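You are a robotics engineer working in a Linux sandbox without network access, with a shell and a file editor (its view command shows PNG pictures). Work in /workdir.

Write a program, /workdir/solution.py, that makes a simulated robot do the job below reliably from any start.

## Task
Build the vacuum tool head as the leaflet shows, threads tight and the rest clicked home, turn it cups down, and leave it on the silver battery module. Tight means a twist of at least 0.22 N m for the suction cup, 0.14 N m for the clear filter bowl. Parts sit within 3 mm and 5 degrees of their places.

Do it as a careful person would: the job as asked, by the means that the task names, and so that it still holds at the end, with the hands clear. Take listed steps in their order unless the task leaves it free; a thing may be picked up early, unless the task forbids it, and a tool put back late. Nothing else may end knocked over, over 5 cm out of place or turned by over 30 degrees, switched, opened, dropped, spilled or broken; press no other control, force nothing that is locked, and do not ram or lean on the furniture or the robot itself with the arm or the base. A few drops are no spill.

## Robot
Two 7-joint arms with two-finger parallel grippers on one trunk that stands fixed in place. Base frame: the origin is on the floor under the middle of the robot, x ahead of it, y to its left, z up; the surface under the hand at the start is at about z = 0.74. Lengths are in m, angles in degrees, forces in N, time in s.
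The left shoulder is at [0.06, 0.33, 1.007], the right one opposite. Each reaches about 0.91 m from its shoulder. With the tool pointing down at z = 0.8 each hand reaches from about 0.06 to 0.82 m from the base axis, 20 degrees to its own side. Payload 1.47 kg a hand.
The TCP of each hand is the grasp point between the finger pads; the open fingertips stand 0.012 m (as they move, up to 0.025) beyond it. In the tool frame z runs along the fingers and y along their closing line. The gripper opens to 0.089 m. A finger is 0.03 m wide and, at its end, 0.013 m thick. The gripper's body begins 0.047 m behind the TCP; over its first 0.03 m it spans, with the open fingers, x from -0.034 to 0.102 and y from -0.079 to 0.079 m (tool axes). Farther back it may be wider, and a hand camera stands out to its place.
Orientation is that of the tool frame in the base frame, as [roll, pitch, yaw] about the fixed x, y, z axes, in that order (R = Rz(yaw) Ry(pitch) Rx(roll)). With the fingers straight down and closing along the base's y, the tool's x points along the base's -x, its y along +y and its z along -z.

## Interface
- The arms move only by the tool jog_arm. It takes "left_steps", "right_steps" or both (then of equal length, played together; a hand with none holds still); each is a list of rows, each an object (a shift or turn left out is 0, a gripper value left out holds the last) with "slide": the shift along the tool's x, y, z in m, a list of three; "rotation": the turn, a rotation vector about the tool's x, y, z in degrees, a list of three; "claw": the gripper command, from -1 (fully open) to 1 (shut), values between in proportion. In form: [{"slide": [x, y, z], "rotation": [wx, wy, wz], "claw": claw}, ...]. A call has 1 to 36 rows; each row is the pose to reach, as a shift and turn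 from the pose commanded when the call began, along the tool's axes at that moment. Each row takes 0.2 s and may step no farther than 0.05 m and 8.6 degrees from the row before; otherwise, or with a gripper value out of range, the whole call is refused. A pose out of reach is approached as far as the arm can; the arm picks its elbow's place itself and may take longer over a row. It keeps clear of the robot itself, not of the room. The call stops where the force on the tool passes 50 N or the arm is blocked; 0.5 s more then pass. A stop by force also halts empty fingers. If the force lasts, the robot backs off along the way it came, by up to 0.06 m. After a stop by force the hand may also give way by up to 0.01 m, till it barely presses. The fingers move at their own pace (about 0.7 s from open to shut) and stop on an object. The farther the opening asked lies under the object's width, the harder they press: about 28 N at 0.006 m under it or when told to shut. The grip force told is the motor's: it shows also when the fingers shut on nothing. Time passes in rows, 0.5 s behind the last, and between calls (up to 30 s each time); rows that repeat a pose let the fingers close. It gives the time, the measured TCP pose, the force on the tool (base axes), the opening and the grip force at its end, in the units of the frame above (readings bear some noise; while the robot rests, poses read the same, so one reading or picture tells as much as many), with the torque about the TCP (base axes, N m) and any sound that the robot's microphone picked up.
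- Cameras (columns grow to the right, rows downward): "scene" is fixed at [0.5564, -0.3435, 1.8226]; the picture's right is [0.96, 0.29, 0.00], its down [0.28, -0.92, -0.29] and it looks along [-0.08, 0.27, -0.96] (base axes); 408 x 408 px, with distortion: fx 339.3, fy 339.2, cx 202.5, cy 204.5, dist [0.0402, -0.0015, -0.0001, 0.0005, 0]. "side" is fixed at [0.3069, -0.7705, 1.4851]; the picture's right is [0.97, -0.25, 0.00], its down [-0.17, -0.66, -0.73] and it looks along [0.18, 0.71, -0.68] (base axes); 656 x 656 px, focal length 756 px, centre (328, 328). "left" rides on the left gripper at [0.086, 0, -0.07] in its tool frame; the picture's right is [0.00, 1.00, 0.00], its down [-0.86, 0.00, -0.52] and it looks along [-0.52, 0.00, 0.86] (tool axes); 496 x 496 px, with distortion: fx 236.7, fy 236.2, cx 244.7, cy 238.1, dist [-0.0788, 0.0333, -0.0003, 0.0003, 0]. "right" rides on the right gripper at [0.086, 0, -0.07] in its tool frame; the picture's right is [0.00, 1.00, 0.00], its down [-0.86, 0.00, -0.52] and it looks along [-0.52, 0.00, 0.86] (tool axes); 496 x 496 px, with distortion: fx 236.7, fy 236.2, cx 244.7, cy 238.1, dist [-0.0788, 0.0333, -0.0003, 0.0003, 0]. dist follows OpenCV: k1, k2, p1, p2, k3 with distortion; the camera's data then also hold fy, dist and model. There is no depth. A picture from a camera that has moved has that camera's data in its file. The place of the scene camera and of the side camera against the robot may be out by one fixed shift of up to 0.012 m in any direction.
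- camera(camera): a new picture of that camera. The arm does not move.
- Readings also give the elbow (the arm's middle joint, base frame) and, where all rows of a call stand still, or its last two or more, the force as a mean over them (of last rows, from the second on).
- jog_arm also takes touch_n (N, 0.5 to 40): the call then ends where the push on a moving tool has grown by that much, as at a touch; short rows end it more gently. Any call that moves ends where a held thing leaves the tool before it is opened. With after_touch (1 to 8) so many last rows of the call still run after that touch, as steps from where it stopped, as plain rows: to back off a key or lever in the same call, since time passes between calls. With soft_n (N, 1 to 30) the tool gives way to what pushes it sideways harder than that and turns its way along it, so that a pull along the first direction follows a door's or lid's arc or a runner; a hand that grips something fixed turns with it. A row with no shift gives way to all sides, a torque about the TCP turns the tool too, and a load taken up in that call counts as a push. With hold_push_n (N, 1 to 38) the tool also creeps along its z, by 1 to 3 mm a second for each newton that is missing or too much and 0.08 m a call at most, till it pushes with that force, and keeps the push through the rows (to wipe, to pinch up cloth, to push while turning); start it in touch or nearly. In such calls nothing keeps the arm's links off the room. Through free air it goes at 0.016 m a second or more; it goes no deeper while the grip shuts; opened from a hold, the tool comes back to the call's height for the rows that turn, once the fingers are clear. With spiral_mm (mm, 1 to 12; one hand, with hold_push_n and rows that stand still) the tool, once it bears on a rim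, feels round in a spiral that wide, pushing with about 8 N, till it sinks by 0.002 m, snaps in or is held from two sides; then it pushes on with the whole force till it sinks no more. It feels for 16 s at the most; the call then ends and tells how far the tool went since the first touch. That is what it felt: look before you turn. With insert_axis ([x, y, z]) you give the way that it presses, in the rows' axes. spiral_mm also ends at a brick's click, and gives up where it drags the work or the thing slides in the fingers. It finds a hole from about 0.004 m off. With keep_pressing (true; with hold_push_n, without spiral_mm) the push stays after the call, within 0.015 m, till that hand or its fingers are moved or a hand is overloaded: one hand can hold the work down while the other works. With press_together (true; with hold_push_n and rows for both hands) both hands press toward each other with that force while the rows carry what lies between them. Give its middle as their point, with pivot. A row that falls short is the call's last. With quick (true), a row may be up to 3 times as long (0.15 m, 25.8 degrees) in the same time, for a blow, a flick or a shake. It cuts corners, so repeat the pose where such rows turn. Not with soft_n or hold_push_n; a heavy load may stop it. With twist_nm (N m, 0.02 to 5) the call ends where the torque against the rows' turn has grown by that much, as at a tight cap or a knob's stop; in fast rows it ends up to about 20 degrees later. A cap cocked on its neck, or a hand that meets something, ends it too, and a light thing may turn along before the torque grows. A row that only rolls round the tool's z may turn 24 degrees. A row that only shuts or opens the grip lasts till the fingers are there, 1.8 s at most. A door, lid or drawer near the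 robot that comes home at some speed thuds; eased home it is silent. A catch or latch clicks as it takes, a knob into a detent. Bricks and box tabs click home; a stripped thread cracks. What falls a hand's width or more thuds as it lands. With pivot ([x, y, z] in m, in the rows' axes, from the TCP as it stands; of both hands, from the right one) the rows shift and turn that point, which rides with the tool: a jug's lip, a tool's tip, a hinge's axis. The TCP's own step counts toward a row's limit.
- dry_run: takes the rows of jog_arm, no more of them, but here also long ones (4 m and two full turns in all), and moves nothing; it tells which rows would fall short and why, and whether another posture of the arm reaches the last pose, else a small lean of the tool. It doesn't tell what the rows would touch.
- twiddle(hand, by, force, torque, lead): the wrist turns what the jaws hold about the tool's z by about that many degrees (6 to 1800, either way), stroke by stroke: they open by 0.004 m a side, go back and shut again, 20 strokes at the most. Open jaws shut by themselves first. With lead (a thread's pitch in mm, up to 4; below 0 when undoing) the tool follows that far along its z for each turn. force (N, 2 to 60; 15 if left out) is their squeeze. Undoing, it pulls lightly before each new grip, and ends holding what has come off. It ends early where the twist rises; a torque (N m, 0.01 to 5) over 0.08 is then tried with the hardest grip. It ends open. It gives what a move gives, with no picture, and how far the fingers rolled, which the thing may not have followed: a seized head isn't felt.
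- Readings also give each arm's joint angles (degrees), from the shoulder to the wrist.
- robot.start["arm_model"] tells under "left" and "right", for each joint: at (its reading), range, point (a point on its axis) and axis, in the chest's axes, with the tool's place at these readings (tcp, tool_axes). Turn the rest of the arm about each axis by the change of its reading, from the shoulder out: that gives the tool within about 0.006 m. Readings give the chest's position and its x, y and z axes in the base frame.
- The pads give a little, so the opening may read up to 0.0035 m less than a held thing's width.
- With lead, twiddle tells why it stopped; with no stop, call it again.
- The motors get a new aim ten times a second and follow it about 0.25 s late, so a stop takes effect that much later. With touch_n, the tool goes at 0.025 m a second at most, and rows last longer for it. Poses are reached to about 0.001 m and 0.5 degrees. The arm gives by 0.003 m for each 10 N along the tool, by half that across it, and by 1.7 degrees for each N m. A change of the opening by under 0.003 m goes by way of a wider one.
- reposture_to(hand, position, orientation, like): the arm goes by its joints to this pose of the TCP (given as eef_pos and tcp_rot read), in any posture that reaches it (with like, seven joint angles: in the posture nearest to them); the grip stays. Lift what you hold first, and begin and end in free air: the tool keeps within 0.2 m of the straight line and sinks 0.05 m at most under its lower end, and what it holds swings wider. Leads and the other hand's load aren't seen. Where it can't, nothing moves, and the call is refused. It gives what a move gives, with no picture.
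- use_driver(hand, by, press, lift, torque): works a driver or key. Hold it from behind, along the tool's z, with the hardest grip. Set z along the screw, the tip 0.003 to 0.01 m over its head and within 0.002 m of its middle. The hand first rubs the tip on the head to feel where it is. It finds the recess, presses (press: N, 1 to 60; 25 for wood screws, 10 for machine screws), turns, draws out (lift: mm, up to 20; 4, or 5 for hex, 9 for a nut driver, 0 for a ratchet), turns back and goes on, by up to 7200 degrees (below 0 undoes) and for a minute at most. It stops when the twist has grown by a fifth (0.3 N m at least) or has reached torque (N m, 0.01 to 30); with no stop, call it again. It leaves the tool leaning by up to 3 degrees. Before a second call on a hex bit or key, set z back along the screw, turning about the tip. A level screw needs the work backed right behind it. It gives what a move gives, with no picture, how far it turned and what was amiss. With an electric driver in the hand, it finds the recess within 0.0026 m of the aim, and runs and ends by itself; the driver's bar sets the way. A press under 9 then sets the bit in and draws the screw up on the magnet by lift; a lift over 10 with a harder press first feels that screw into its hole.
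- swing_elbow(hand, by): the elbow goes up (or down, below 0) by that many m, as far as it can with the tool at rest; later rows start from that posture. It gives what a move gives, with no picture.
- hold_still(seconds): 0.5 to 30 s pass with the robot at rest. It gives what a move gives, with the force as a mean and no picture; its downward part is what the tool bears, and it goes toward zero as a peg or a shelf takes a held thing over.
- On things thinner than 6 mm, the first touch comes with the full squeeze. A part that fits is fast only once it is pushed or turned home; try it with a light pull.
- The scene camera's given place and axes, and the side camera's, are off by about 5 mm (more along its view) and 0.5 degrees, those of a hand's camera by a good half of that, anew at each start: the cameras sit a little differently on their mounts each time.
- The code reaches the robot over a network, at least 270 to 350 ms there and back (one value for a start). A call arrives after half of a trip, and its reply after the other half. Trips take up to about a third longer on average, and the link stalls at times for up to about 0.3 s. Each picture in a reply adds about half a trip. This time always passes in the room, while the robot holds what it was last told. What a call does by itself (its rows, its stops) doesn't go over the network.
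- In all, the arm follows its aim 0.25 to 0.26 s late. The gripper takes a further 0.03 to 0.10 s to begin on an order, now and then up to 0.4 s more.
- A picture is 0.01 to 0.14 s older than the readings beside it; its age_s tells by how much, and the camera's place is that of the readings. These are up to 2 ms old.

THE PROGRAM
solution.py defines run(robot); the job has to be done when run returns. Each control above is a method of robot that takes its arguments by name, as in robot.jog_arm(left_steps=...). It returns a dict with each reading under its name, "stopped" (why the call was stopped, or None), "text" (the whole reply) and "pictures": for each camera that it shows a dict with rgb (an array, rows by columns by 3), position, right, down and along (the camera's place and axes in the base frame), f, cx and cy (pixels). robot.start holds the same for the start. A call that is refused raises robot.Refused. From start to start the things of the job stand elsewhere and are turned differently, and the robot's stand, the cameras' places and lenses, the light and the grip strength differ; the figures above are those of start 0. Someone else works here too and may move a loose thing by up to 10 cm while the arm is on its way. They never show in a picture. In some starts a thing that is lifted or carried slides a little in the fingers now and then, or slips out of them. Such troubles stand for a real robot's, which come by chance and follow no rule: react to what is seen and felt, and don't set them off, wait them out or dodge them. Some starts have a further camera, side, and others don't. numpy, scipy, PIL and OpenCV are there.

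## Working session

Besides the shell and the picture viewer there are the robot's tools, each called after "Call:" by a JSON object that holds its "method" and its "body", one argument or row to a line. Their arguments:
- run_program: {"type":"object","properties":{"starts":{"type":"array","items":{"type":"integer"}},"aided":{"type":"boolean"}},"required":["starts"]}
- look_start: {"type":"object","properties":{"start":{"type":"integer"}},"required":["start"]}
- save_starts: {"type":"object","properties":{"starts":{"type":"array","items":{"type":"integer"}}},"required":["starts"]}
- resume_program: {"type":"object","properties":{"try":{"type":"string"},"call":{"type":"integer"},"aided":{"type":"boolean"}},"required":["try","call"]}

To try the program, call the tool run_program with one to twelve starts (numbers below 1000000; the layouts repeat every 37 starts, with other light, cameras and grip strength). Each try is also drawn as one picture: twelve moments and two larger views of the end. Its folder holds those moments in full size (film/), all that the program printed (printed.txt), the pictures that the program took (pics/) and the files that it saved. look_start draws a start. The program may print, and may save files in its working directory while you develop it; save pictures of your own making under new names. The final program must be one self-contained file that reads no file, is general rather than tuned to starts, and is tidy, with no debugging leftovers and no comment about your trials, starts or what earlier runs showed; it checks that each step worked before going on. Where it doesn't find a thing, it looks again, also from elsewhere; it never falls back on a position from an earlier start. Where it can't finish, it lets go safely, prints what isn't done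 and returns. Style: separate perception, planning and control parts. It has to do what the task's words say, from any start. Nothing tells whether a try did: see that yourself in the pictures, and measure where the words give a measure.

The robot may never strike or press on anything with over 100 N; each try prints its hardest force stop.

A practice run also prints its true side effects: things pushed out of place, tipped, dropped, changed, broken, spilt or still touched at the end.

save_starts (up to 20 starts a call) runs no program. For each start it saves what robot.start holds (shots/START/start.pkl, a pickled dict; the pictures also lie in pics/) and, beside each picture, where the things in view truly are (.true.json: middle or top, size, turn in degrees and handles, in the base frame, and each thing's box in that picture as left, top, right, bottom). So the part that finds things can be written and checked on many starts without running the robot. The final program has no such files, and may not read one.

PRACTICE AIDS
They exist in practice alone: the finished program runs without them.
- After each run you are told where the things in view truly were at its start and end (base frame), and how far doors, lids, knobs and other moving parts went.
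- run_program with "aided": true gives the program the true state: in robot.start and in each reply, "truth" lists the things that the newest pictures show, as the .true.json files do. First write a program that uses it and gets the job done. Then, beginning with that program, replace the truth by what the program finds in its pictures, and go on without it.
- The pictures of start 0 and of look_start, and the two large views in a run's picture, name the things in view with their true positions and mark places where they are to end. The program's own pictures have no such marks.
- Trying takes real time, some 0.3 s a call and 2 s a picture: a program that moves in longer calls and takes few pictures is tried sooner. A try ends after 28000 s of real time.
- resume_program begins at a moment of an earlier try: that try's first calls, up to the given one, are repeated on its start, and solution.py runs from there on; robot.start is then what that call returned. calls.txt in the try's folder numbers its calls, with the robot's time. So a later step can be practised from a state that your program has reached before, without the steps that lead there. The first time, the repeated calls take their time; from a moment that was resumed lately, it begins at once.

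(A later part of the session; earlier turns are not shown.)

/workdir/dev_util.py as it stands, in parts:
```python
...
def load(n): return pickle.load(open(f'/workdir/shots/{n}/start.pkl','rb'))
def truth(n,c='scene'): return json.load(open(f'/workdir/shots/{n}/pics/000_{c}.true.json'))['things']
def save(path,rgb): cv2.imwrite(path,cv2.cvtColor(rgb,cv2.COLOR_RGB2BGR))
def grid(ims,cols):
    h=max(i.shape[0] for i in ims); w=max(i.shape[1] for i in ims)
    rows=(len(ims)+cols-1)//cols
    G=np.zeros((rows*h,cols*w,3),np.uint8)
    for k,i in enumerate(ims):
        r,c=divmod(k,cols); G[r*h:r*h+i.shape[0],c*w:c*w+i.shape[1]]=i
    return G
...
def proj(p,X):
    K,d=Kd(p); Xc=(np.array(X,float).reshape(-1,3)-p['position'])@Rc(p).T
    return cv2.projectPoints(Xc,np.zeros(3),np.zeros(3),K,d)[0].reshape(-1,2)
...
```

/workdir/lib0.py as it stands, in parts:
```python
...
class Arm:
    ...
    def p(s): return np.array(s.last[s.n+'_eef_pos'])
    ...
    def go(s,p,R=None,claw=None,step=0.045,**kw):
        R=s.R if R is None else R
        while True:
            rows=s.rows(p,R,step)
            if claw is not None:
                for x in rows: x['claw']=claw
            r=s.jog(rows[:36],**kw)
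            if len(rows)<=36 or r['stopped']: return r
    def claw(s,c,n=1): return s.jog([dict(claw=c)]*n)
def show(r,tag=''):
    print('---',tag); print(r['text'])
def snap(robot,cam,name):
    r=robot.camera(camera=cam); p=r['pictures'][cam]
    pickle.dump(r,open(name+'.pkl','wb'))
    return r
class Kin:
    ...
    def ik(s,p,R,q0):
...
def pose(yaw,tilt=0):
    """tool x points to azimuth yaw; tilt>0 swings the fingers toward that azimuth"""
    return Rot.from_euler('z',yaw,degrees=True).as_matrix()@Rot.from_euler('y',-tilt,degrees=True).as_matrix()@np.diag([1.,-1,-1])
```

```bash
cd /workdir; cat lib0.py > solution.py; cat >> solution.py <<'E'
def euler(R): return Rot.from_matrix(R).as_euler('xyz',degrees=True).tolist()
def run(robot):
    np.set_printoptions(precision=4,suppress=True)
    st={'last':robot.start}; L=Arm(robot,'left',st); Rr=Arm(robot,'right',st)
    K={h:Kin(robot.start['arm_model'][h],np.array(robot.start['chest position'])) for h in ('left','right')}
    def repost(A,p,R):
        sg=1 if A.n=='right' else -1; az=np.degrees(np.arctan2(p[1]+sg*0.33,p[0]-0.06))
        q,e=K[A.n].ik(np.array(p),R,[sg*az,10,0,100,0,80,0])
        r=robot.reposture_to(hand=A.n,position=list(p),orientation=euler(R),like=q.tolist()); st['last']=r
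        print('repost',q.round(),r[A.n+'_joint angles'],r['clock'],r['stopped'])
    repost(Rr,[0.3,-0.55,1.05],pose(-40)); repost(L,[0.45,0.1,1.05],pose(-30))
    k=[0]
    def view(p,R):
        t=st['last']['clock']
        r=L.go(p,R); e1=L.p-p; w1=Rot.from_matrix(L.R@R.T).as_rotvec(degrees=True)
        r=snap(robot,'left','v%02d'%k[0]); st['last']=r
        print(k[0],'err',e1*1000,w1.round(2),'later',(L.p-p)*1000,Rot.from_matrix(L.R@R.T).as_rotvec(degrees=True).round(2),r['left_joint angles'],round(r['clock']-t,1)); k[0]+=1
    F=np.array([0.49,-0.02,0.78])
    def look(T,yaw,tilt,z):
        R=pose(yaw,tilt); a=R@np.array([-0.45,0,0.89]); c=R@np.array([0.086,0,-0.07]); d=(z+c[2]-T[2])/-a[2]
        view(T-a*d-c,R)
    for yaw in (-30,-90,-150,-90,-30,30,90): 
        look(F,yaw,0,0.86 if k[0]%2==0 else 0.92)
    look(F,90,-30,0.88); look(F,0,-30,0.88);look(F,0,-40,0.89); look(F,-90,-30,0.88); look(F,-90,30,0.88); look(F,0,30,0.88)
    for T in ([0.401,0.088],[0.437,0.267],[0.574,0.307],[0.62,0.13],[0.6,-0.08]):
        T=np.r_[T,0.76]
        look(T,-60,0,0.85); look(T,30,0,0.85)
        if T[0]<0.59: look(T,0,-30,0.86)
    L.go([0.45,0.25,1.0],pose(0))
    for c in (-1,-0.5,0,0.25,0.5,0.75,1):
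        r=L.claw(c); print(c,r['left_opening'],r['left_grip_force'],r['clock']); snap(robot,'left','c%+.2f'%c)
    show(r)
E
```

```text
(no output)
```

Call:
{"method": "run_program", "body": {
  "starts": [0]
}}

```text
start 0: the program crashed; ended at 10 s after 4 calls; force stops 0; side effects: none; picture: runs/004_start0/film.png
truly, at the start (base frame, m): silver battery module top [0.56, -0.35, 0.837], turned -90.0 degrees; tool head frame middle [0.49, -0.02, 0.778], turned -90.0 degrees; red spacer middle [0.631, 0.162, 0.76], turned -143.0 degrees; red spacer middle [0.498, 0.241, 0.76], turned -104.0 degrees; red spacer middle [0.475, 0.125, 0.76], turned 179.0 degrees; red spacer middle [0.678, -0.097, 0.76], turned -131.0 degrees; white filter middle [0.623, -0.053, 0.752], turned 139.0 degrees; suction cup middle [0.437, 0.267, 0.758], turned -175.0 degrees; suction cup middle [0.579, 0.222, 0.758], turned -112.0 degrees; suction cup middle [0.67, 0.036, 0.758], turned -37.0 degrees; suction cup middle [0.469, 0.354, 0.758], turned -162.0 degrees; clear filter bowl middle [0.401, 0.088, 0.759], turned -24.0 degrees; yellow ejector middle [0.574, 0.307, 0.757], turned -49.0 degrees; black silencer middle [0.586, -0.153, 0.752], turned -110.0 degrees; orange tipped sensor middle [0.615, 0.114, 0.758], turned -66.0 degrees; orange tipped sensor middle [0.399, -0.004, 0.758], turned 128.0 degrees
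truly, at the end (base frame, m): silver battery module top [0.56, -0.35, 0.837], turned -90.0 degrees; tool head frame middle [0.49, -0.02, 0.778], turned -90.0 degrees; red spacer middle [0.631, 0.162, 0.76], turned -143.0 degrees; red spacer middle [0.498, 0.241, 0.76], turned -104.0 degrees; red spacer middle [0.475, 0.125, 0.76], turned 179.0 degrees; red spacer middle [0.678, -0.097, 0.76], turned -131.0 degrees; white filter middle [0.623, -0.053, 0.752], turned 139.0 degrees; suction cup middle [0.437, 0.267, 0.758], turned -175.0 degrees; suction cup middle [0.579, 0.222, 0.758], turned -112.0 degrees; suction cup middle [0.67, 0.036, 0.758], turned -37.0 degrees; suction cup middle [0.469, 0.354, 0.758], turned -162.0 degrees; clear filter bowl middle [0.401, 0.088, 0.759], turned -24.0 degrees; yellow ejector middle [0.574, 0.307, 0.757], turned -49.0 degrees; black silencer middle [0.586, -0.153, 0.752], turned -110.0 degrees; orange tipped sensor middle [0.615, 0.114, 0.758], turned -66.0 degrees; orange tipped sensor middle [0.399, -0.004, 0.758], turned 128.0 degrees
repost [-42. -30.  -0. 131.  -0.  79.  -2.] [-41.3, -30.0, -1.2, 131.1, -0.4, 79.1, -2.3] 4.2 None
repost [ 31.  -5.  -0. 109.  -0.  76.   1.] [34.7, -4.9, -3.9, 108.8, -0.4, 76.4, 1.0] 7.8 None
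Traceback (most recent call last):
  File "solution.py", line 81, in run
    look(F,yaw,0,0.86 if k[0]%2==0 else 0.92)
    ~~~~^^^^^^^^^^^^^^^^^^^^^^^^^^^^^^^^^^^^^
  File "solution.py", line 79, in look
    view(T-a*d-c,R)
    ~~~~^^^^^^^^^^^
  File "solution.py", line 75, in view
    print(k[0],'err',e1*1000,w1.round(2),'later',(L.p-p)*1000,Rot.from_matrix(L.R@R.T).as_rotvec(degrees=True).round(2),r['left_joint angles'],round(r['clock']-t,1)); k[0]+=1
                                                  ^^^
  File "solution.py", line 12, in p
    def p(s): return np.array(s.last[s.n+'_eef_pos'])
                              ~~~~~~^^^^^^^^^^^^^^^^
KeyError: 'left_eef_pos'
```

```bash
cd /workdir; python3 - <<'E'
s=open('solution.py').read()
s=s.replace("r=snap(robot,'left','v%02d'%k[0]); st['last']=r","r=snap(robot,'left','v%02d'%k[0]); k[0] or print(r['text'],r.keys()); r=robot.hold_still(seconds=0.5); st['last']=r")
open('solution.py','w').write(s)
E
```

```text
(no output)
```

Call:
{"method": "run_program", "body": {
  "starts": [0],
  "aided": true
}}

```text
start 0: the program ran to its end; ended at 137 s after 95 calls; force stops 0; side effects: none; picture: runs/005_start0/film.png
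truly, at the start (base frame, m): silver battery module top [0.56, -0.35, 0.837], turned -90.0 degrees; tool head frame middle [0.49, -0.02, 0.778], turned -90.0 degrees; red spacer middle [0.631, 0.162, 0.76], turned -143.0 degrees; red spacer middle [0.498, 0.241, 0.76], turned -104.0 degrees; red spacer middle [0.475, 0.125, 0.76], turned 179.0 degrees; red spacer middle [0.678, -0.097, 0.76], turned -131.0 degrees; white filter middle [0.623, -0.053, 0.752], turned 139.0 degrees; suction cup middle [0.437, 0.267, 0.758], turned -175.0 degrees; suction cup middle [0.579, 0.222, 0.758], turned -112.0 degrees; suction cup middle [0.67, 0.036, 0.758], turned -37.0 degrees; suction cup middle [0.469, 0.354, 0.758], turned -162.0 degrees; clear filter bowl middle [0.401, 0.088, 0.759], turned -24.0 degrees; yellow ejector middle [0.574, 0.307, 0.757], turned -49.0 degrees; black silencer middle [0.586, -0.153, 0.752], turned -110.0 degrees; orange tipped sensor middle [0.615, 0.114, 0.758], turned -66.0 degrees; orange tipped sensor middle [0.399, -0.004, 0.758], turned 128.0 degrees
truly, at the end (base frame, m): silver battery module top [0.56, -0.35, 0.837], turned -90.0 degrees; tool head frame middle [0.49, -0.02, 0.778], turned -90.0 degrees; red spacer middle [0.631, 0.162, 0.76], turned -143.0 degrees; red spacer middle [0.498, 0.241, 0.76], turned -104.0 degrees; red spacer middle [0.475, 0.125, 0.76], turned 179.0 degrees; red spacer middle [0.678, -0.097, 0.76], turned -131.0 degrees; white filter middle [0.623, -0.053, 0.752], turned 139.0 degrees; suction cup middle [0.437, 0.267, 0.758], turned -175.0 degrees; suction cup middle [0.579, 0.222, 0.758], turned -112.0 degrees; suction cup middle [0.67, 0.036, 0.758], turned -37.0 degrees; suction cup middle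 [0.469, 0.354, 0.758], turned -162.0 degrees; clear filter bowl middle [0.401, 0.088, 0.759], turned -24.0 degrees; yellow ejector middle [0.574, 0.307, 0.757], turned -49.0 degrees; black silencer middle [0.586, -0.153, 0.752], turned -110.0 degrees; orange tipped sensor middle [0.615, 0.114, 0.758], turned -66.0 degrees; orange tipped sensor middle [0.399, -0.004, 0.758], turned 128.0 degrees
16 err [ 0.1506  0.0823 -1.2   ] [-0.16 -0.32 -0.2 ] later [ 0.5506 -0.0177 -1.1   ] [-0.12 -0.19 -0.1 ] [24.5, -6.5, -15.7, 145.4, -2.6, 40.6, -49.3] 4.5
17 err [ 0.3177 -0.7494  1.1   ] [ 0.24 -0.21  0.2 ] later [ 0.2177 -0.7494  1.1   ] [ 0.24 -0.21  0.  ] [17.9, -6.8, -7.7, 145.4, -1.8, 41.1, 41.5] 5.0
18 err [-0.2173 -0.1     0.1   ] [-0.52  0.3   0.1 ] later [-0.2173  0.      0.    ] [-0.43  0.3   0.25] [14.3, 28.2, -9.9, 96.7, 7.3, 85.9, 1.9] 3.8
19 err [0.0506 0.1823 0.2   ] [ 0.55 -0.15 -0.4 ] later [0.1506 0.6823 0.2   ] [ 0.55 -0.15 -0.2 ] [5.5, 16.2, -3.4, 116.8, 0.5, 46.9, -58.4] 4.5
20 err [ 0.3177 -0.6494  0.2   ] [-0.19  0.12  0.1 ] later [ 0.3177 -0.7494  0.2   ] [-0.19  0.12 -0.1 ] [16.0, 16.6, -13.8, 116.8, 5.6, 47.3, 28.9] 5.0
21 err [-0.4173  0.2    -0.5   ] [-0.17 -0.4  -0.2 ] later [-0.9173  0.1    -0.3   ] [-0.09 -0.3  -0.15] [2.9, 70.2, -5.2, 23.7, 5.4, 116.0, 0.7] 4.0
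22 err [ 1.4506 -0.1177  0.6   ] [0.07 0.27 0.1 ] later [ 1.7506 -0.1177  1.    ] [-0.06  0.31  0.2 ] [9.9, 30.9, 11.2, 94.9, -6.8, 55.2, -36.2] 4.5
23 err [-0.2823  0.1506 -1.2   ] [ 0.01 -0.22  0.1 ] later [-0.5823  0.0506 -1.2   ] [-0.04 -0.14  0.1 ] [23.6, 30.0, -4.3, 96.2, 2.6, 53.7, 48.5] 5.0
24 err [0.5506 0.3823 0.2   ] [ 0.17  0.1  -0.1 ] later [0.5506 0.6823 0.2   ] [0.17 0.1  0.1 ] [28.6, 49.0, 14.0, 65.3, -11.5, 67.1, -17.5] 4.9
25 err [ 0.0177 -0.0494  0.2   ] [-0.09 -0.05 -0.1 ] later [-0.0823  0.0506  0.1   ] [-0.09 -0.05 -0.2 ] [38.7, 48.6, -1.9, 64.8, 1.5, 66.5, 66.6] 5.3
-1 0.0889 0.0 125.8
-0.5 0.0669 0.1 127.5
0 0.045 0.0 129.2
0.25 0.033 0.0 130.9
0.5 0.0223 0.0 132.6
0.75 0.0106 0.1 134.3
1 0.0002 22.8 136.2
--- 
clock: 136.2
left_eef_pos: [0.4487, 0.25, 0.9999]
left_tcp_rot: [179.9, 0.1, -0.1]
left_wrist_force: [-0.4, 0.7, -0.4]
left_mean force: [-0.01, -0.05, 0.01]
left_wrist_torque: [-0.01, 0.0, 0.03]
left_opening: 0.0002
left_grip_force: 22.8
left_joint angles: [21.2, -15.2, -8.7, 127.1, -2.4, 68.0, 13.6]
left_elbow: [0.0388, 0.3483, 1.3049]
right_eef_pos: [0.3, -0.5498, 1.0498]
right_tcp_rot: [-179.9, 0.0, -40.0]
right_wrist_force: [-1.0, 0.0, 0.3]
right_mean force: [-0.03, -0.11, -0.37]
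right_wrist_torque: [-0.01, -0.04, 0.02]
right_opening: 0.0887
right_grip_force: 0.0
right_joint angles: [-39.7, -30.1, -2.2, 131.3, -1.1, 78.8, -1.4]
right_elbow: [-0.0205, -0.267, 1.288]
left joints allow a turn about the tool's z of: [240.0, -170.0]
chest position: [-0.0001, -0.0001, 1.007]
chest axes: [[1.0, 0.0, 0.0], [0.0, 1.0, 0.0], [0.0, 0.0, 1.0]]
```

```bash
cd /workdir; cat runs/005_start0/printed.txt | cut -c1-220
```

```text
repost [-42. -30.  -0. 131.  -0.  79.  -2.] [-39.8, -30.2, -2.2, 131.3, -1.0, 78.8, -1.4] 3.7 None
repost [ 31.  -5.  -0. 109.  -0.  76.   1.] [34.0, -5.1, -3.3, 108.8, -0.4, 76.4, 0.9] 7.5 None
taken dict_keys(['stopped', 'text', 'taken', 'truth', 'pictures'])
0 err [-0.5035  0.6213 -1.2   ] [-0.1  -0.17 -0.1 ] later [-0.3035  0.4213 -1.    ] [-0.24 -0.21 -0.1 ] [37.8, 20.7, 1.6, 108.7, -0.7, 50.3, 9.7] 3.7
1 err [-0.2    -0.4202  0.7   ] [ 0.3 -0.  -0.2] later [-0.5    -0.8202  0.6   ] [ 0.3  0.1 -0.1] [31.3, 21.4, 11.3, 97.1, -4.8, 62.2, -46.1] 4.2
2 err [ 0.4035 -0.4787  0.1   ] [-0.19  0.12  0.  ] later [ 0.4035 -0.4787  0.1   ] [-0.19  0.12  0.1 ] [20.8, 24.6, 19.6, 104.3, -9.8, 52.8, -105.3] 4.4
3 err [-0.5    -0.5202  0.    ] [-0.3 -0.1  0.1] later [-0.6    -0.4202 -0.1   ] [-0.2 -0.1  0. ] [30.0, 21.1, 12.5, 98.0, -4.9, 61.2, -46.0] 4.4
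4 err [0.5965 0.9213 0.1   ] [0.1  0.17 0.  ] later [0.7965 0.8213 0.3   ] [ 0.1   0.17 -0.2 ] [35.6, 21.0, 3.9, 107.9, -1.7, 51.3, 10.2] 4.4
5 err [-0.4762 -0.6899  0.6   ] [ 0.1  -0.17  0.4 ] later [-0.4762 -0.4899  0.3   ] [ 0.1  -0.17  0.2 ] [41.2, 19.8, -4.5, 99.3, 1.5, 60.9, 66.5] 4.2
6 err [-0.6     0.6573 -0.8   ] [ 0.1 -0.1  0.1] later [-0.3     0.4573 -0.4   ] [-0.  -0.2 -0.1] [50.2, 24.0, -11.5, 104.1, 5.7, 52.3, 126.1] 4.3
7 err [ 0.1     0.4827 -0.3   ] [-0.    0.17  0.1 ] later [ 0.1     0.7827 -0.8   ] [0.1  0.17 0.1 ] [30.6, 8.8, -5.8, 126.5, 45.7, 40.7, 80.7] 3.5
8 err [-3.1173  3.3     0.2   ] [ 0.  -0.1  3.8] later [-3.3173  3.1     0.8   ] [0.09 0.   3.85] [27.0, 68.3, 4.5, 24.9, 12.7, 111.9, 35.6] 5.1
9 err [-75.0772   3.1     -9.3   ] [ 0.42 -9.99  3.83] later [-75.0772   3.1     -9.2   ] [ 0.42 -9.99  3.83] [27.0, 68.3, 4.5, 24.9, 12.7, 111.9, 35.6] 2.8
10 err [64.6    72.4173 -0.1   ] [-0.22  0.05 92.  ] later [64.5    72.5173  0.    ] [-0.15 -0.01 91.95] [27.5, 71.1, 5.0, 19.7, 11.8, 114.5, 34.7] 2.8
11 err [ 0.2   -0.384  0.   ] [-0.2  -0.09 -0.15] later [ 0.5   -0.184 -0.1  ] [-0.2  0.  -0. ] [2.3, 11.0, 26.0, 125.7, 38.9, 36.2, -93.0] 5.7
12 err [-1.216  0.1    1.   ] [ 0.17  0.1  -0.1 ] later [-1.116 -0.1    1.2  ] [ 0.17  0.1  -0.  ] [56.2, 6.1, -8.8, 131.5, -46.1, 29.5, 85.8] 5.0
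13 err [-0.1494 -0.1177 -1.3   ] [-0.22 -0.01 -0.2 ] later [-0.1494 -0.2177 -1.3   ] [-0.17 -0.1  -0.  ] [45.8, -0.2, -10.7, 138.6, 0.1, 41.4, -25.1] 4.5
14 err [0.9177 0.3506 0.6   ] [ 0.05 -0.09  0.  ] later [1.0177 0.3506 0.6   ] [ 0.05 -0.09 -0.1 ] [44.3, 0.2, -8.3, 137.8, -0.1, 42.0, 66.0] 5.2
15 err [-0.4173  0.2    -1.1   ] [ 0.17  0.3  -0.  ] later [-0.7173  0.7    -0.8   ] [0.17 0.3  0.1 ] [33.0, 30.5, -10.5, 93.4, 16.4, 85.4, 17.2] 3.8
16 err [ 0.1506  0.0823 -1.2   ] [-0.16 -0.32 -0.2 ] later [ 0.5506 -0.0177 -1.1   ] [-0.12 -0.19 -0.1 ] [24.5, -6.5, -15.7, 145.4, -2.6, 40.6, -49.3] 4.5
17 err [ 0.3177 -0.7494  1.1   ] [ 0.24 -0.21  0.2 ] later [ 0.2177 -0.7494  1.1   ] [ 0.24 -0.21  0.  ] [17.9, -6.8, -7.7, 145.4, -1.8, 41.1, 41.5] 5.0
18 err [-0.2173 -0.1     0.1   ] [-0.52  0.3   0.1 ] later [-0.2173  0.      0.    ] [-0.43  0.3   0.25] [14.3, 28.2, -9.9, 96.7, 7.3, 85.9, 1.9] 3.8
19 err [0.0506 0.1823 0.2   ] [ 0.55 -0.15 -0.4 ] later [0.1506 0.6823 0.2   ] [ 0.55 -0.15 -0.2 ] [5.5, 16.2, -3.4, 116.8, 0.5, 46.9, -58.4] 4.5
20 err [ 0.3177 -0.6494  0.2   ] [-0.19  0.12  0.1 ] later [ 0.3177 -0.7494  0.2   ] [-0.19  0.12 -0.1 ] [16.0, 16.6, -13.8, 116.8, 5.6, 47.3, 28.9] 5.0
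21 err [-0.4173  0.2    -0.5   ] [-0.17 -0.4  -0.2 ] later [-0.9173  0.1    -0.3   ] [-0.09 -0.3  -0.15] [2.9, 70.2, -5.2, 23.7, 5.4, 116.0, 0.7] 4.0
22 err [ 1.4506 -0.1177  0.6   ] [0.07 0.27 0.1 ] later [ 1.7506 -0.1177  1.    ] [-0.06  0.31  0.2 ] [9.9, 30.9, 11.2, 94.9, -6.8, 55.2, -36.2] 4.5
23 err [-0.2823  0.1506 -1.2   ] [ 0.01 -0.22  0.1 ] later [-0.5823  0.0506 -1.2   ] [-0.04 -0.14  0.1 ] [23.6, 30.0, -4.3, 96.2, 2.6, 53.7, 48.5] 5.0
24 err [0.5506 0.3823 0.2   ] [ 0.17  0.1  -0.1 ] later [0.5506 0.6823 0.2   ] [0.17 0.1  0.1 ] [28.6, 49.0, 14.0, 65.3, -11.5, 67.1, -17.5] 4.9
25 err [ 0.0177 -0.0494  0.2   ] [-0.09 -0.05 -0.1 ] later [-0.0823  0.0506  0.1   ] [-0.09 -0.05 -0.2 ] [38.7, 48.6, -1.9, 64.8, 1.5, 66.5, 66.6] 5.3
-1 0.0889 0.0 125.8
-0.5 0.0669 0.1 127.5
0 0.045 0.0 129.2
0.25 0.033 0.0 130.9
0.5 0.0223 0.0 132.6
0.75 0.0106 0.1 134.3
1 0.0002 22.8 136.2
--- 
clock: 136.2
left_eef_pos: [0.4487, 0.25, 0.9999]
left_tcp_rot: [179.9, 0.1, -0.1]
left_wrist_force: [-0.4, 0.7, -0.4]
left_mean force: [-0.01, -0.05, 0.01]
left_wrist_torque: [-0.01, 0.0, 0.03]
left_opening: 0.0002
left_grip_force: 22.8
left_joint angles: [21.2, -15.2, -8.7, 127.1, -2.4, 68.0, 13.6]
left_elbow: [0.0388, 0.3483, 1.3049]
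right_eef_pos: [0.3, -0.5498, 1.0498]
right_tcp_rot: [-179.9, 0.0, -40.0]
right_wrist_force: [-1.0, 0.0, 0.3]
right_mean force: [-0.03, -0.11, -0.37]
right_wrist_torque: [-0.01, -0.04, 0.02]
right_opening: 0.0887
right_grip_force: 0.0
right_joint angles: [-39.7, -30.1, -2.2, 131.3, -1.1, 78.8, -1.4]
right_elbow: [-0.0205, -0.267, 1.288]
left joints allow a turn about the tool's z of: [240.0, -170.0]
chest position: [-0.0001, -0.0001, 1.007]
chest axes: [[1.0, 0.0, 0.0], [0.0, 1.0, 0.0], [0.0, 0.0, 1.0]]
```

```bash
cd /workdir; cat >> dev_util.py <<'E'
def pk(f):
    r=pickle.load(open(f,'rb')); return list(r['pictures'].values())[0]
def crop_at(p,X,half=0.03,n=240):
    """virtual upright pinhole view centred on X"""
    o=np.array(p['position']); a=np.array(X)-o; d=np.linalg.norm(a); a/=d
    r=np.cross(a,[0,0,1.]); r/=np.linalg.norm(r); dn=np.cross(a,r)
    g=(np.arange(n)-n/2+.5)*2*half/n
    P=np.array(X)+g[None,:,None]*r+g[:,None,None]*dn
    uv=proj(p,P.reshape(-1,3)).reshape(n,n,2).astype(np.float32)
    return cv2.remap(p['rgb'],uv[...,0],uv[...,1],cv2.INTER_CUBIC)
def gam(im,g=0.7): return (255*(im/255.)**g).astype(np.uint8)
E
python3 -c "
from dev_util import *
V=[pk('runs/005_start0/v%02d.pkl'%k) for k in range(26)]
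T=truth(0); ims=[]
for name in ['filter','bowl','ejector','silencer','sensor','spacer','cup']:
    c=[]
    for t in T:
        if t['name'].endswith(name):
            for p in V:
                X=np.array(t['centre']); uv=proj(p,X)[0]; v=X-p['position']; d=np.linalg.norm(v)
                if v@p['along']>0 and 30<uv[0]<466 and 30<uv[1]<(330 if 170<uv[0]<320 else 260): c.append((d,np.degrees(np.arcsin(-v[2]/d)),p,X))
    c.sort(key=lambda x:x[0]); a=c[:2]; c.sort(key=lambda x:x[0]*x[1]**1.5); a+=c[:2]
    for d,el,p,X in a:
        im=gam(crop_at(p,X,0.032,220)); cv2.putText(im,'%.2f %d'%(d,el),(2,14),0,0.5,(255,255,0),1); ims.append(im)
save('v/a.png',grid(ims,8))
save('v/b.png',grid([gam(crop_at(V[k],[0.49,-0.02,0.775],0.12,700))[120:-100] for k in (7,8,0,6)],2))
"
```

```text
(no output)
```

View /workdir/v/a.png

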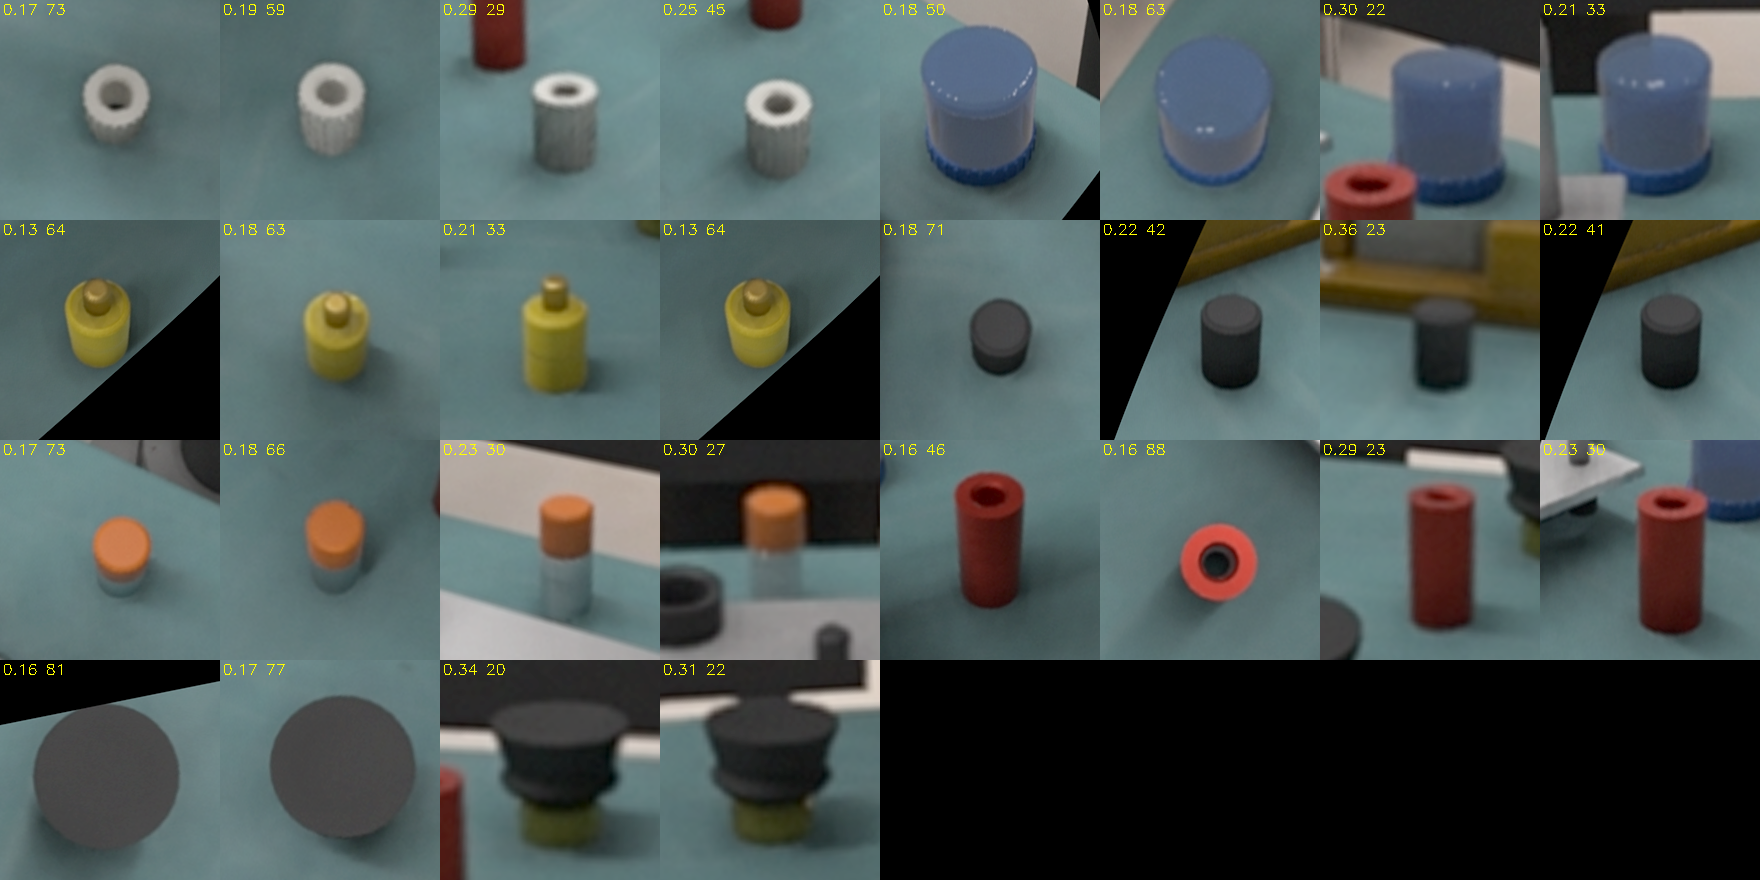

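View /workdir/v/b.png

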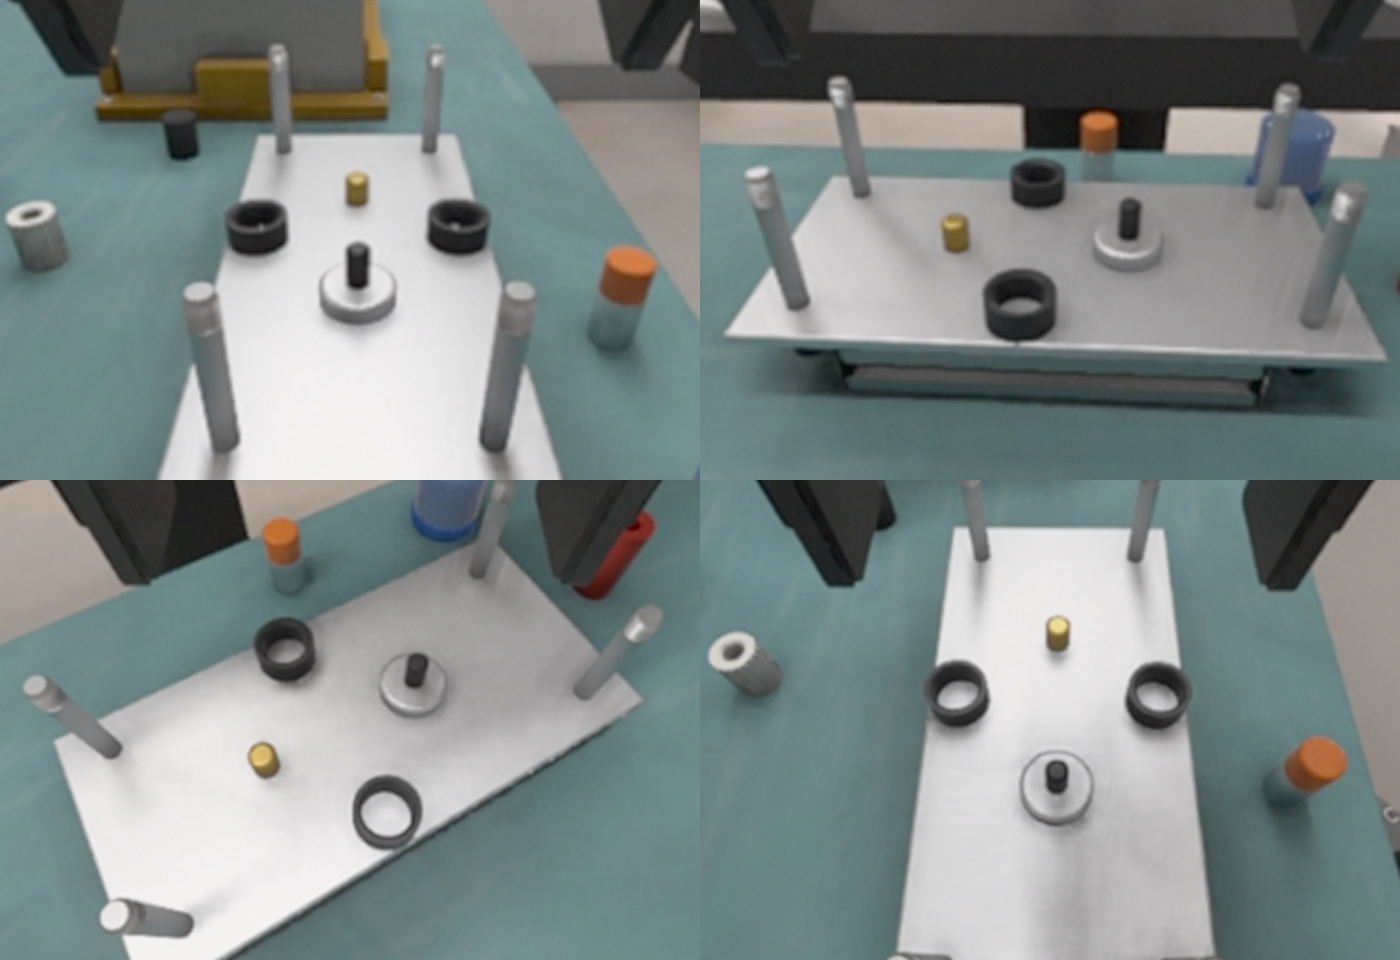

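```bash
cd /workdir; cat > geo.py <<'E'
import numpy as np, cv2
from scipy.spatial.transform import Rotation as Rot
from scipy.optimize import least_squares
from dataclasses import dataclass
MM=1e-3
def rz(a): return Rot.from_euler('z',a,degrees=True).as_matrix()
def rv(v): return Rot.from_rotvec(v).as_matrix()
class Pose:
    def __init__(s,p=(0,0,0),R=None): s.p=np.array(p,float); s.R=np.eye(3) if R is None else np.array(R,float)
    def __matmul__(s,o): return Pose(s.R@o.p+s.p,s.R@o.R)
    def __call__(s,X): return np.asarray(X,float)@s.R.T+s.p
    def inv(s): return Pose(-s.R.T@s.p,s.R.T)
class View:
    def __init__(s,pic,mount=np.zeros(6)):
        s.pic=pic; s.rgb=pic['rgb']; s.img=s.rgb.astype(np.float32)
        s.nominal=Pose(pic['position'],Rot.from_matrix(np.array([pic['right'],pic['down'],pic['along']]).T).as_matrix())
        s.f=np.array([pic['f'],pic.get('fy',pic['f'])]); s.c=np.array([pic['cx'],pic['cy']]); s.dist=np.array(pic.get('dist',np.zeros(5)),float)
        s.set(mount)
    def set(s,m):
        s.pose=s.nominal@Pose(m[:3],rv(m[3:6])); s.extra=m[6:]
    def project(s,X):
        Q=(X-s.pose.p)@s.pose.R; z=np.maximum(Q[...,2],1e-3); x=Q[...,0]/z; y=Q[...,1]/z; r=x*x+y*y
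        k1,k2,p1,p2,k3=s.dist; g=1+r*(k1+r*(k2+r*k3))
        uv=np.stack([x*g+2*p1*x*y+p2*(r+2*x*x),y*g+p1*(r+2*y*y)+2*p2*x*y],-1)
        if len(s.extra): return uv*s.f*(1+s.extra[0]+s.extra[3]*r[...,None])+s.c+s.extra[1:3]
        return uv*s.f+s.c
    def sample(s,uv):
        uv=uv.astype(np.float32); return cv2.remap(s.img,uv[...,0],uv[...,1],cv2.INTER_CUBIC,borderMode=cv2.BORDER_REPLICATE)
class Round:
    def __init__(s,x,y,z0,z1,r0,r1=None,bore=0,rims=(1,1)):
        s.c=np.array([x,y]); s.z0,s.z1,s.r0,s.r1,s.bore,s.rims=z0,z1,r0,r0 if r1 is None else r1,bore,rims
    def samples(s,eye,step):
        """(angle, height fraction, radius kind) rows"""
        d=eye[:2]-s.c; D=np.hypot(*d); az=np.arctan2(d[1],d[0]); out=[]
        re=s.r0+(s.r1-s.r0)*(eye[2]-s.z0)/(s.z1-s.z0)
        if abs(re)<D:
            n=max(1,int((s.z1-s.z0)/step))
            for sg in (-1,1): out+=[(az+sg*np.arccos(re/D),(k+.5)/n,0) for k in range(n)]
        for h,r,kind,on in ((0,s.r0,1,s.rims[0]),(1,s.r1,1,s.rims[1]),(1,s.bore,2,s.bore>0)):
            if on:
                n=max(6,int(2*np.pi*r/step)); out+=[(2*np.pi*k/n,h,kind) for k in range(n)]
        return np.array(out).reshape(-1,3)
    def points(s,S):
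        a,h,k=S.T; r=np.where(k==2,s.bore,s.r0+(s.r1-s.r0)*h); c,n=np.cos(a),np.sin(a)
        P=np.c_[s.c[0]+r*c,s.c[1]+r*n,s.z0+(s.z1-s.z0)*h]
        T=np.where((k==0)[:,None],np.c_[(s.r1-s.r0)*c,(s.r1-s.r0)*n,0*c+s.z1-s.z0],np.c_[-n,c,0*c])
        return P,T/np.linalg.norm(T,axis=1,keepdims=True)
    def hides(s,eye,P,m=0.2*MM):
        D=eye-P; dz=np.where(np.abs(D[:,2])<1e-9,1e-9,D[:,2])
        ta,tb=(s.z0+m-P[:,2])/dz,(s.z1-m-P[:,2])/dz; lo,hi=np.maximum(np.minimum(ta,tb),0),np.minimum(np.maximum(ta,tb),1)
        k=(s.r1-s.r0)/(s.z1-s.z0); r=s.r0-m+k*(P[:,2]-s.z0); O=P[:,:2]-s.c
        a=(D[:,:2]**2).sum(1)-(k*dz)**2; b=(O*D[:,:2]).sum(1)-r*k*dz; c=(O*O).sum(1)-r*r
        t=np.stack([lo,hi,np.clip(-b/np.where(a==0,1e-12,a),lo,hi)])
        return (lo<hi)&((a*t*t+2*b*t+c).min(0)<0)
class Box:
    def __init__(s,lo,hi,edges=True): s.lo=np.array(lo,float); s.hi=np.array(hi,float); s.edges=edges
    def samples(s,eye,step):
        out=[]
        if s.edges:
            for ax in (0,1):
                n=int((s.hi[ax]-s.lo[ax])/step/2)
                out+=[(ax,side,(k+.5)/n) for side in (0,1) for k in range(n)]
        return np.array(out).reshape(-1,3)
    def points(s,S):
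        ax,side,t=S.T; F=np.c_[np.where(ax==0,t,side),np.where(ax==0,side,t),np.ones(len(t))]
        return s.lo+F*(s.hi-s.lo),np.c_[ax==0,ax==1,0*t]
    def hides(s,eye,P,m=0.2*MM):
        D=eye-P; D=np.where(np.abs(D)<1e-9,1e-9,D); a=(s.lo+m-P)/D; b=(s.hi-m-P)/D
        return np.maximum(np.minimum(a,b).max(1),0)<np.minimum(np.maximum(a,b).min(1),1)
def measure(view,P,T,reach):
    uv=view.project(P); t=view.project(P+T*2e-4)-uv; t/=np.linalg.norm(t,axis=1,keepdims=True)+1e-12; n=np.c_[t[:,1],-t[:,0]]
    o=np.arange(-reach-1,reach+1.01,0.25)
    prof=sum(view.sample(uv[:,None]+n[:,None]*o[None,:,None]+t[:,None]*k) for k in (-1,0,1))/3
    g=np.linalg.norm(prof[:,4:]-prof[:,:-4],axis=2); o=o[2:-2]
    peak=np.zeros_like(g); peak[:,1:-1]=g[:,1:-1]*((g[:,1:-1]>=g[:,:-2])&(g[:,1:-1]>g[:,2:]))
    i=np.clip((peak*np.exp(-(o/reach)**2)).argmax(1),1,len(o)-2); k=np.arange(len(i))
    a,b,c=g[k,i-1],g[k,i],g[k,i+1]; d=o[i]+0.25*np.clip(0.5*(a-c)/np.minimum(a-2*b+c,-1e-6),-1,1)
    return uv+n*d[:,None],n,peak[k,i]
E
cat > fitgeo.py <<'E'
from geo import *; from dev_util import *
np.set_printoptions(precision=2,suppress=True,linewidth=200)
G=dict(L=100,W=47,zp=25,sx=82,sy=35,sr=4,sh=76,bx=-27,br=13,bh=31,pr=3.5,ph=45,nx=38,nr=4,nh=34,rx=10,ry=37,rr=11.5,ri=8.5,rh=35)
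def frame(g):
    g={k:v*MM for k,v in g.items()}; zp=g['zp']
    M=[Box([-g['L'],-g['W'],zp-0.004],[g['L'],g['W'],zp])]
    M+=[Round(i*g['sx'],j*g['sy'],zp,g['sh'],g['sr']) for i in(-1,1) for j in(-1,1)]
    M+=[Round(g['bx'],0,zp,g['bh'],g['br']),Round(g['bx'],0,g['bh'],g['ph'],g['pr']),Round(g['nx'],0,zp,g['nh'],g['nr'])]
    M+=[Round(g['rx'],j*g['ry'],zp,g['rh'],g['rr'],bore=g['ri']) for j in(-1,1)]
    return M
V=[View(pk('runs/005_start0/v%02d.pkl'%k)) for k in (0,1,2,3,4,5,6,7,8,11,12,13,24,25)]
keys=list(G)
def unpack(x):
    m=np.r_[x[:3]*MM,x[3:6]*MM,x[10:14]*[1e-3,1,1,1e-3]]; F=Pose([0.49+x[6]*MM,-0.02+x[7]*MM,0.74+x[8]*MM],rz(-90+x[9]))
    return m,F,frame(dict(zip(keys,x[14:])))
x=np.r_[np.zeros(14),list(G.values())]; x0=x.copy()
import sys
sig=np.r_[[5]*3,[8]*3,5,5,1e-3,3,[float(sys.argv[1])]*4,[5]*len(G)]
for reach in (8,6,5,4,3,3,2,2,2):
    m,F,M=unpack(x); obs=[]
    for v in V:
        v.set(m); eye=F.inv()(v.pose.p); Ss=[]
        for s in M:
            S=s.samples(eye,0.002); P,T=s.points(S); ok=~np.any([o.hides(eye,P) for o in M],0); uv=v.project(F(P))
            ok&=(uv>8).all(1)&(uv[:,0]<488)&(uv[:,1]<np.where(abs(uv[:,0]-245)<75,370,270)); Ss.append(S[ok])
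        P,T=[np.concatenate(a) for a in zip(*[s.points(S) for s,S in zip(M,Ss)])]
        q,n,g=measure(v,F(P),T@F.R.T,reach); obs.append((Ss,q,n,np.clip((g-6)/20,0,1)))
    def res(x,per=False):
        m,F,M=unpack(x); r=[]
        for v,(Ss,q,n,w) in zip(V,obs):
            v.set(m); P=np.concatenate([s.points(S)[0] for s,S in zip(M,Ss)]); r.append(((v.project(F(P))-q)*n).sum(1)*w)
        return r if per else np.concatenate(r+[(x-x0)/sig*0.3])
    x=least_squares(res,x,loss='cauchy',f_scale=reach/6,max_nfev=8).x
print(x[:14]); print({k:round(float(v),2) for k,v in zip(keys,x[14:])}); print(np.array([np.median(np.abs(r[o[3]>0.9])) for r,o in zip(res(x,True),obs)]))
m,F,M=unpack(x)
# per view residual shift
for v,(Ss,q,n,w) in zip(V,obs):
    P=F(np.concatenate([s.points(S)[0] for s,S in zip(M,Ss)]))
    print(least_squares(lambda d:((v.project(P+d*MM)-q)*n).sum(1)*w,np.zeros(3),loss='cauchy',f_scale=0.3).x,end=' ')
ims=[]
for k in (0,6,7,8):
    v=V[k];Ss,q,n,w=obs[k]; P=F(np.concatenate([s.points(S)[0] for s,S in zip(M,Ss)])); uv=v.project(P); lo=(uv.min(0)-8).astype(int).clip(0); hi=(uv.max(0)+8).astype(int)
    im=cv2.resize(v.rgb[lo[1]:hi[1],lo[0]:hi[0]],None,fx=3,fy=3,interpolation=cv2.INTER_CUBIC)
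    for u in uv: cv2.circle(im,tuple((((u-lo+.5)*3-.5)*16).astype(int)),12,(255,0,0),-1,shift=4)
    ims.append(im)
save('v/a.png',grid(ims,2)); np.save('x.npy',x)
E
time python3 fitgeo.py 5; echo; python3 fitgeo.py 0.0001
```

```text
[ 1.18  1.14 -7.69  1.97  0.43  5.44 -0.9   0.19  0.   -0.01  1.9  -0.43 -0.8   1.17]
{'L': 99.39, 'W': 48.31, 'zp': 26.43, 'sx': 82.01, 'sy': 33.99, 'sr': 3.77, 'sh': 74.44, 'bx': -25.91, 'br': 11.28, 'bh': 32.06, 'pr': 3.67, 'ph': 46.42, 'nx': 36.04, 'nr': 4.77, 'nh': 37.76, 'rx': 8.93, 'ry': 36.98, 'rr': 11.27, 'ri': 11.39, 'rh': 37.02}
[0.17 0.22 0.17 0.17 0.26 0.22 0.16 0.23 0.3  0.18 0.16 0.24 0.35 0.22]
[ 0.08 -0.1   0.05] [-0.08  0.14  0.27] [-0.01 -0.04  0.1 ] [-0.07 -0.05  0.17] [-0.16  0.    0.3 ] [ 0.14  0.07 -0.28] [-0.05 -0.06 -0.08] [ 0.06  0.12 -0.27] [-0.1  -0.15  0.27] [ 0.11 -0.12 -0.34] [ 0.    0.15 -0.24] [ 0.09  0.05 -0.12] [ 0.52 -0.2   0.44] [0.18 0.05 0.07] 
[ 1.23  1.24 -7.56 -0.9   1.99  5.28 -0.89  0.17  0.    0.    0.   -0.   -0.   -0.  ]
{'L': 99.47, 'W': 48.34, 'zp': 26.45, 'sx': 82.04, 'sy': 34.0, 'sr': 3.77, 'sh': 74.58, 'bx': -25.96, 'br': 11.3, 'bh': 32.07, 'pr': 3.67, 'ph': 46.47, 'nx': 36.06, 'nr': 4.76, 'nh': 37.76, 'rx': 8.92, 'ry': 37.01, 'rr': 11.29, 'ri': 11.41, 'rh': 37.0}
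[0.18 0.22 0.17 0.17 0.27 0.23 0.16 0.24 0.3  0.17 0.15 0.29 0.43 0.28]
[ 0.08 -0.11  0.09] [-0.07  0.13  0.23] [ 0.01 -0.01  0.05] [-0.07 -0.06  0.13] [-0.15 -0.01  0.34] [ 0.18  0.09 -0.25] [-0.07 -0.09 -0.1 ] [ 0.05  0.1  -0.31] [ 0.01 -0.15  0.29] [ 0.11 -0.12 -0.26] [ 0.02  0.15 -0.17] [ 0.1   0.07 -0.33] [ 0.54 -0.33  0.87] [0.06 0.12 0.14] 
real	0m35.038s
user	0m39.735s
sys	0m0.867s
```

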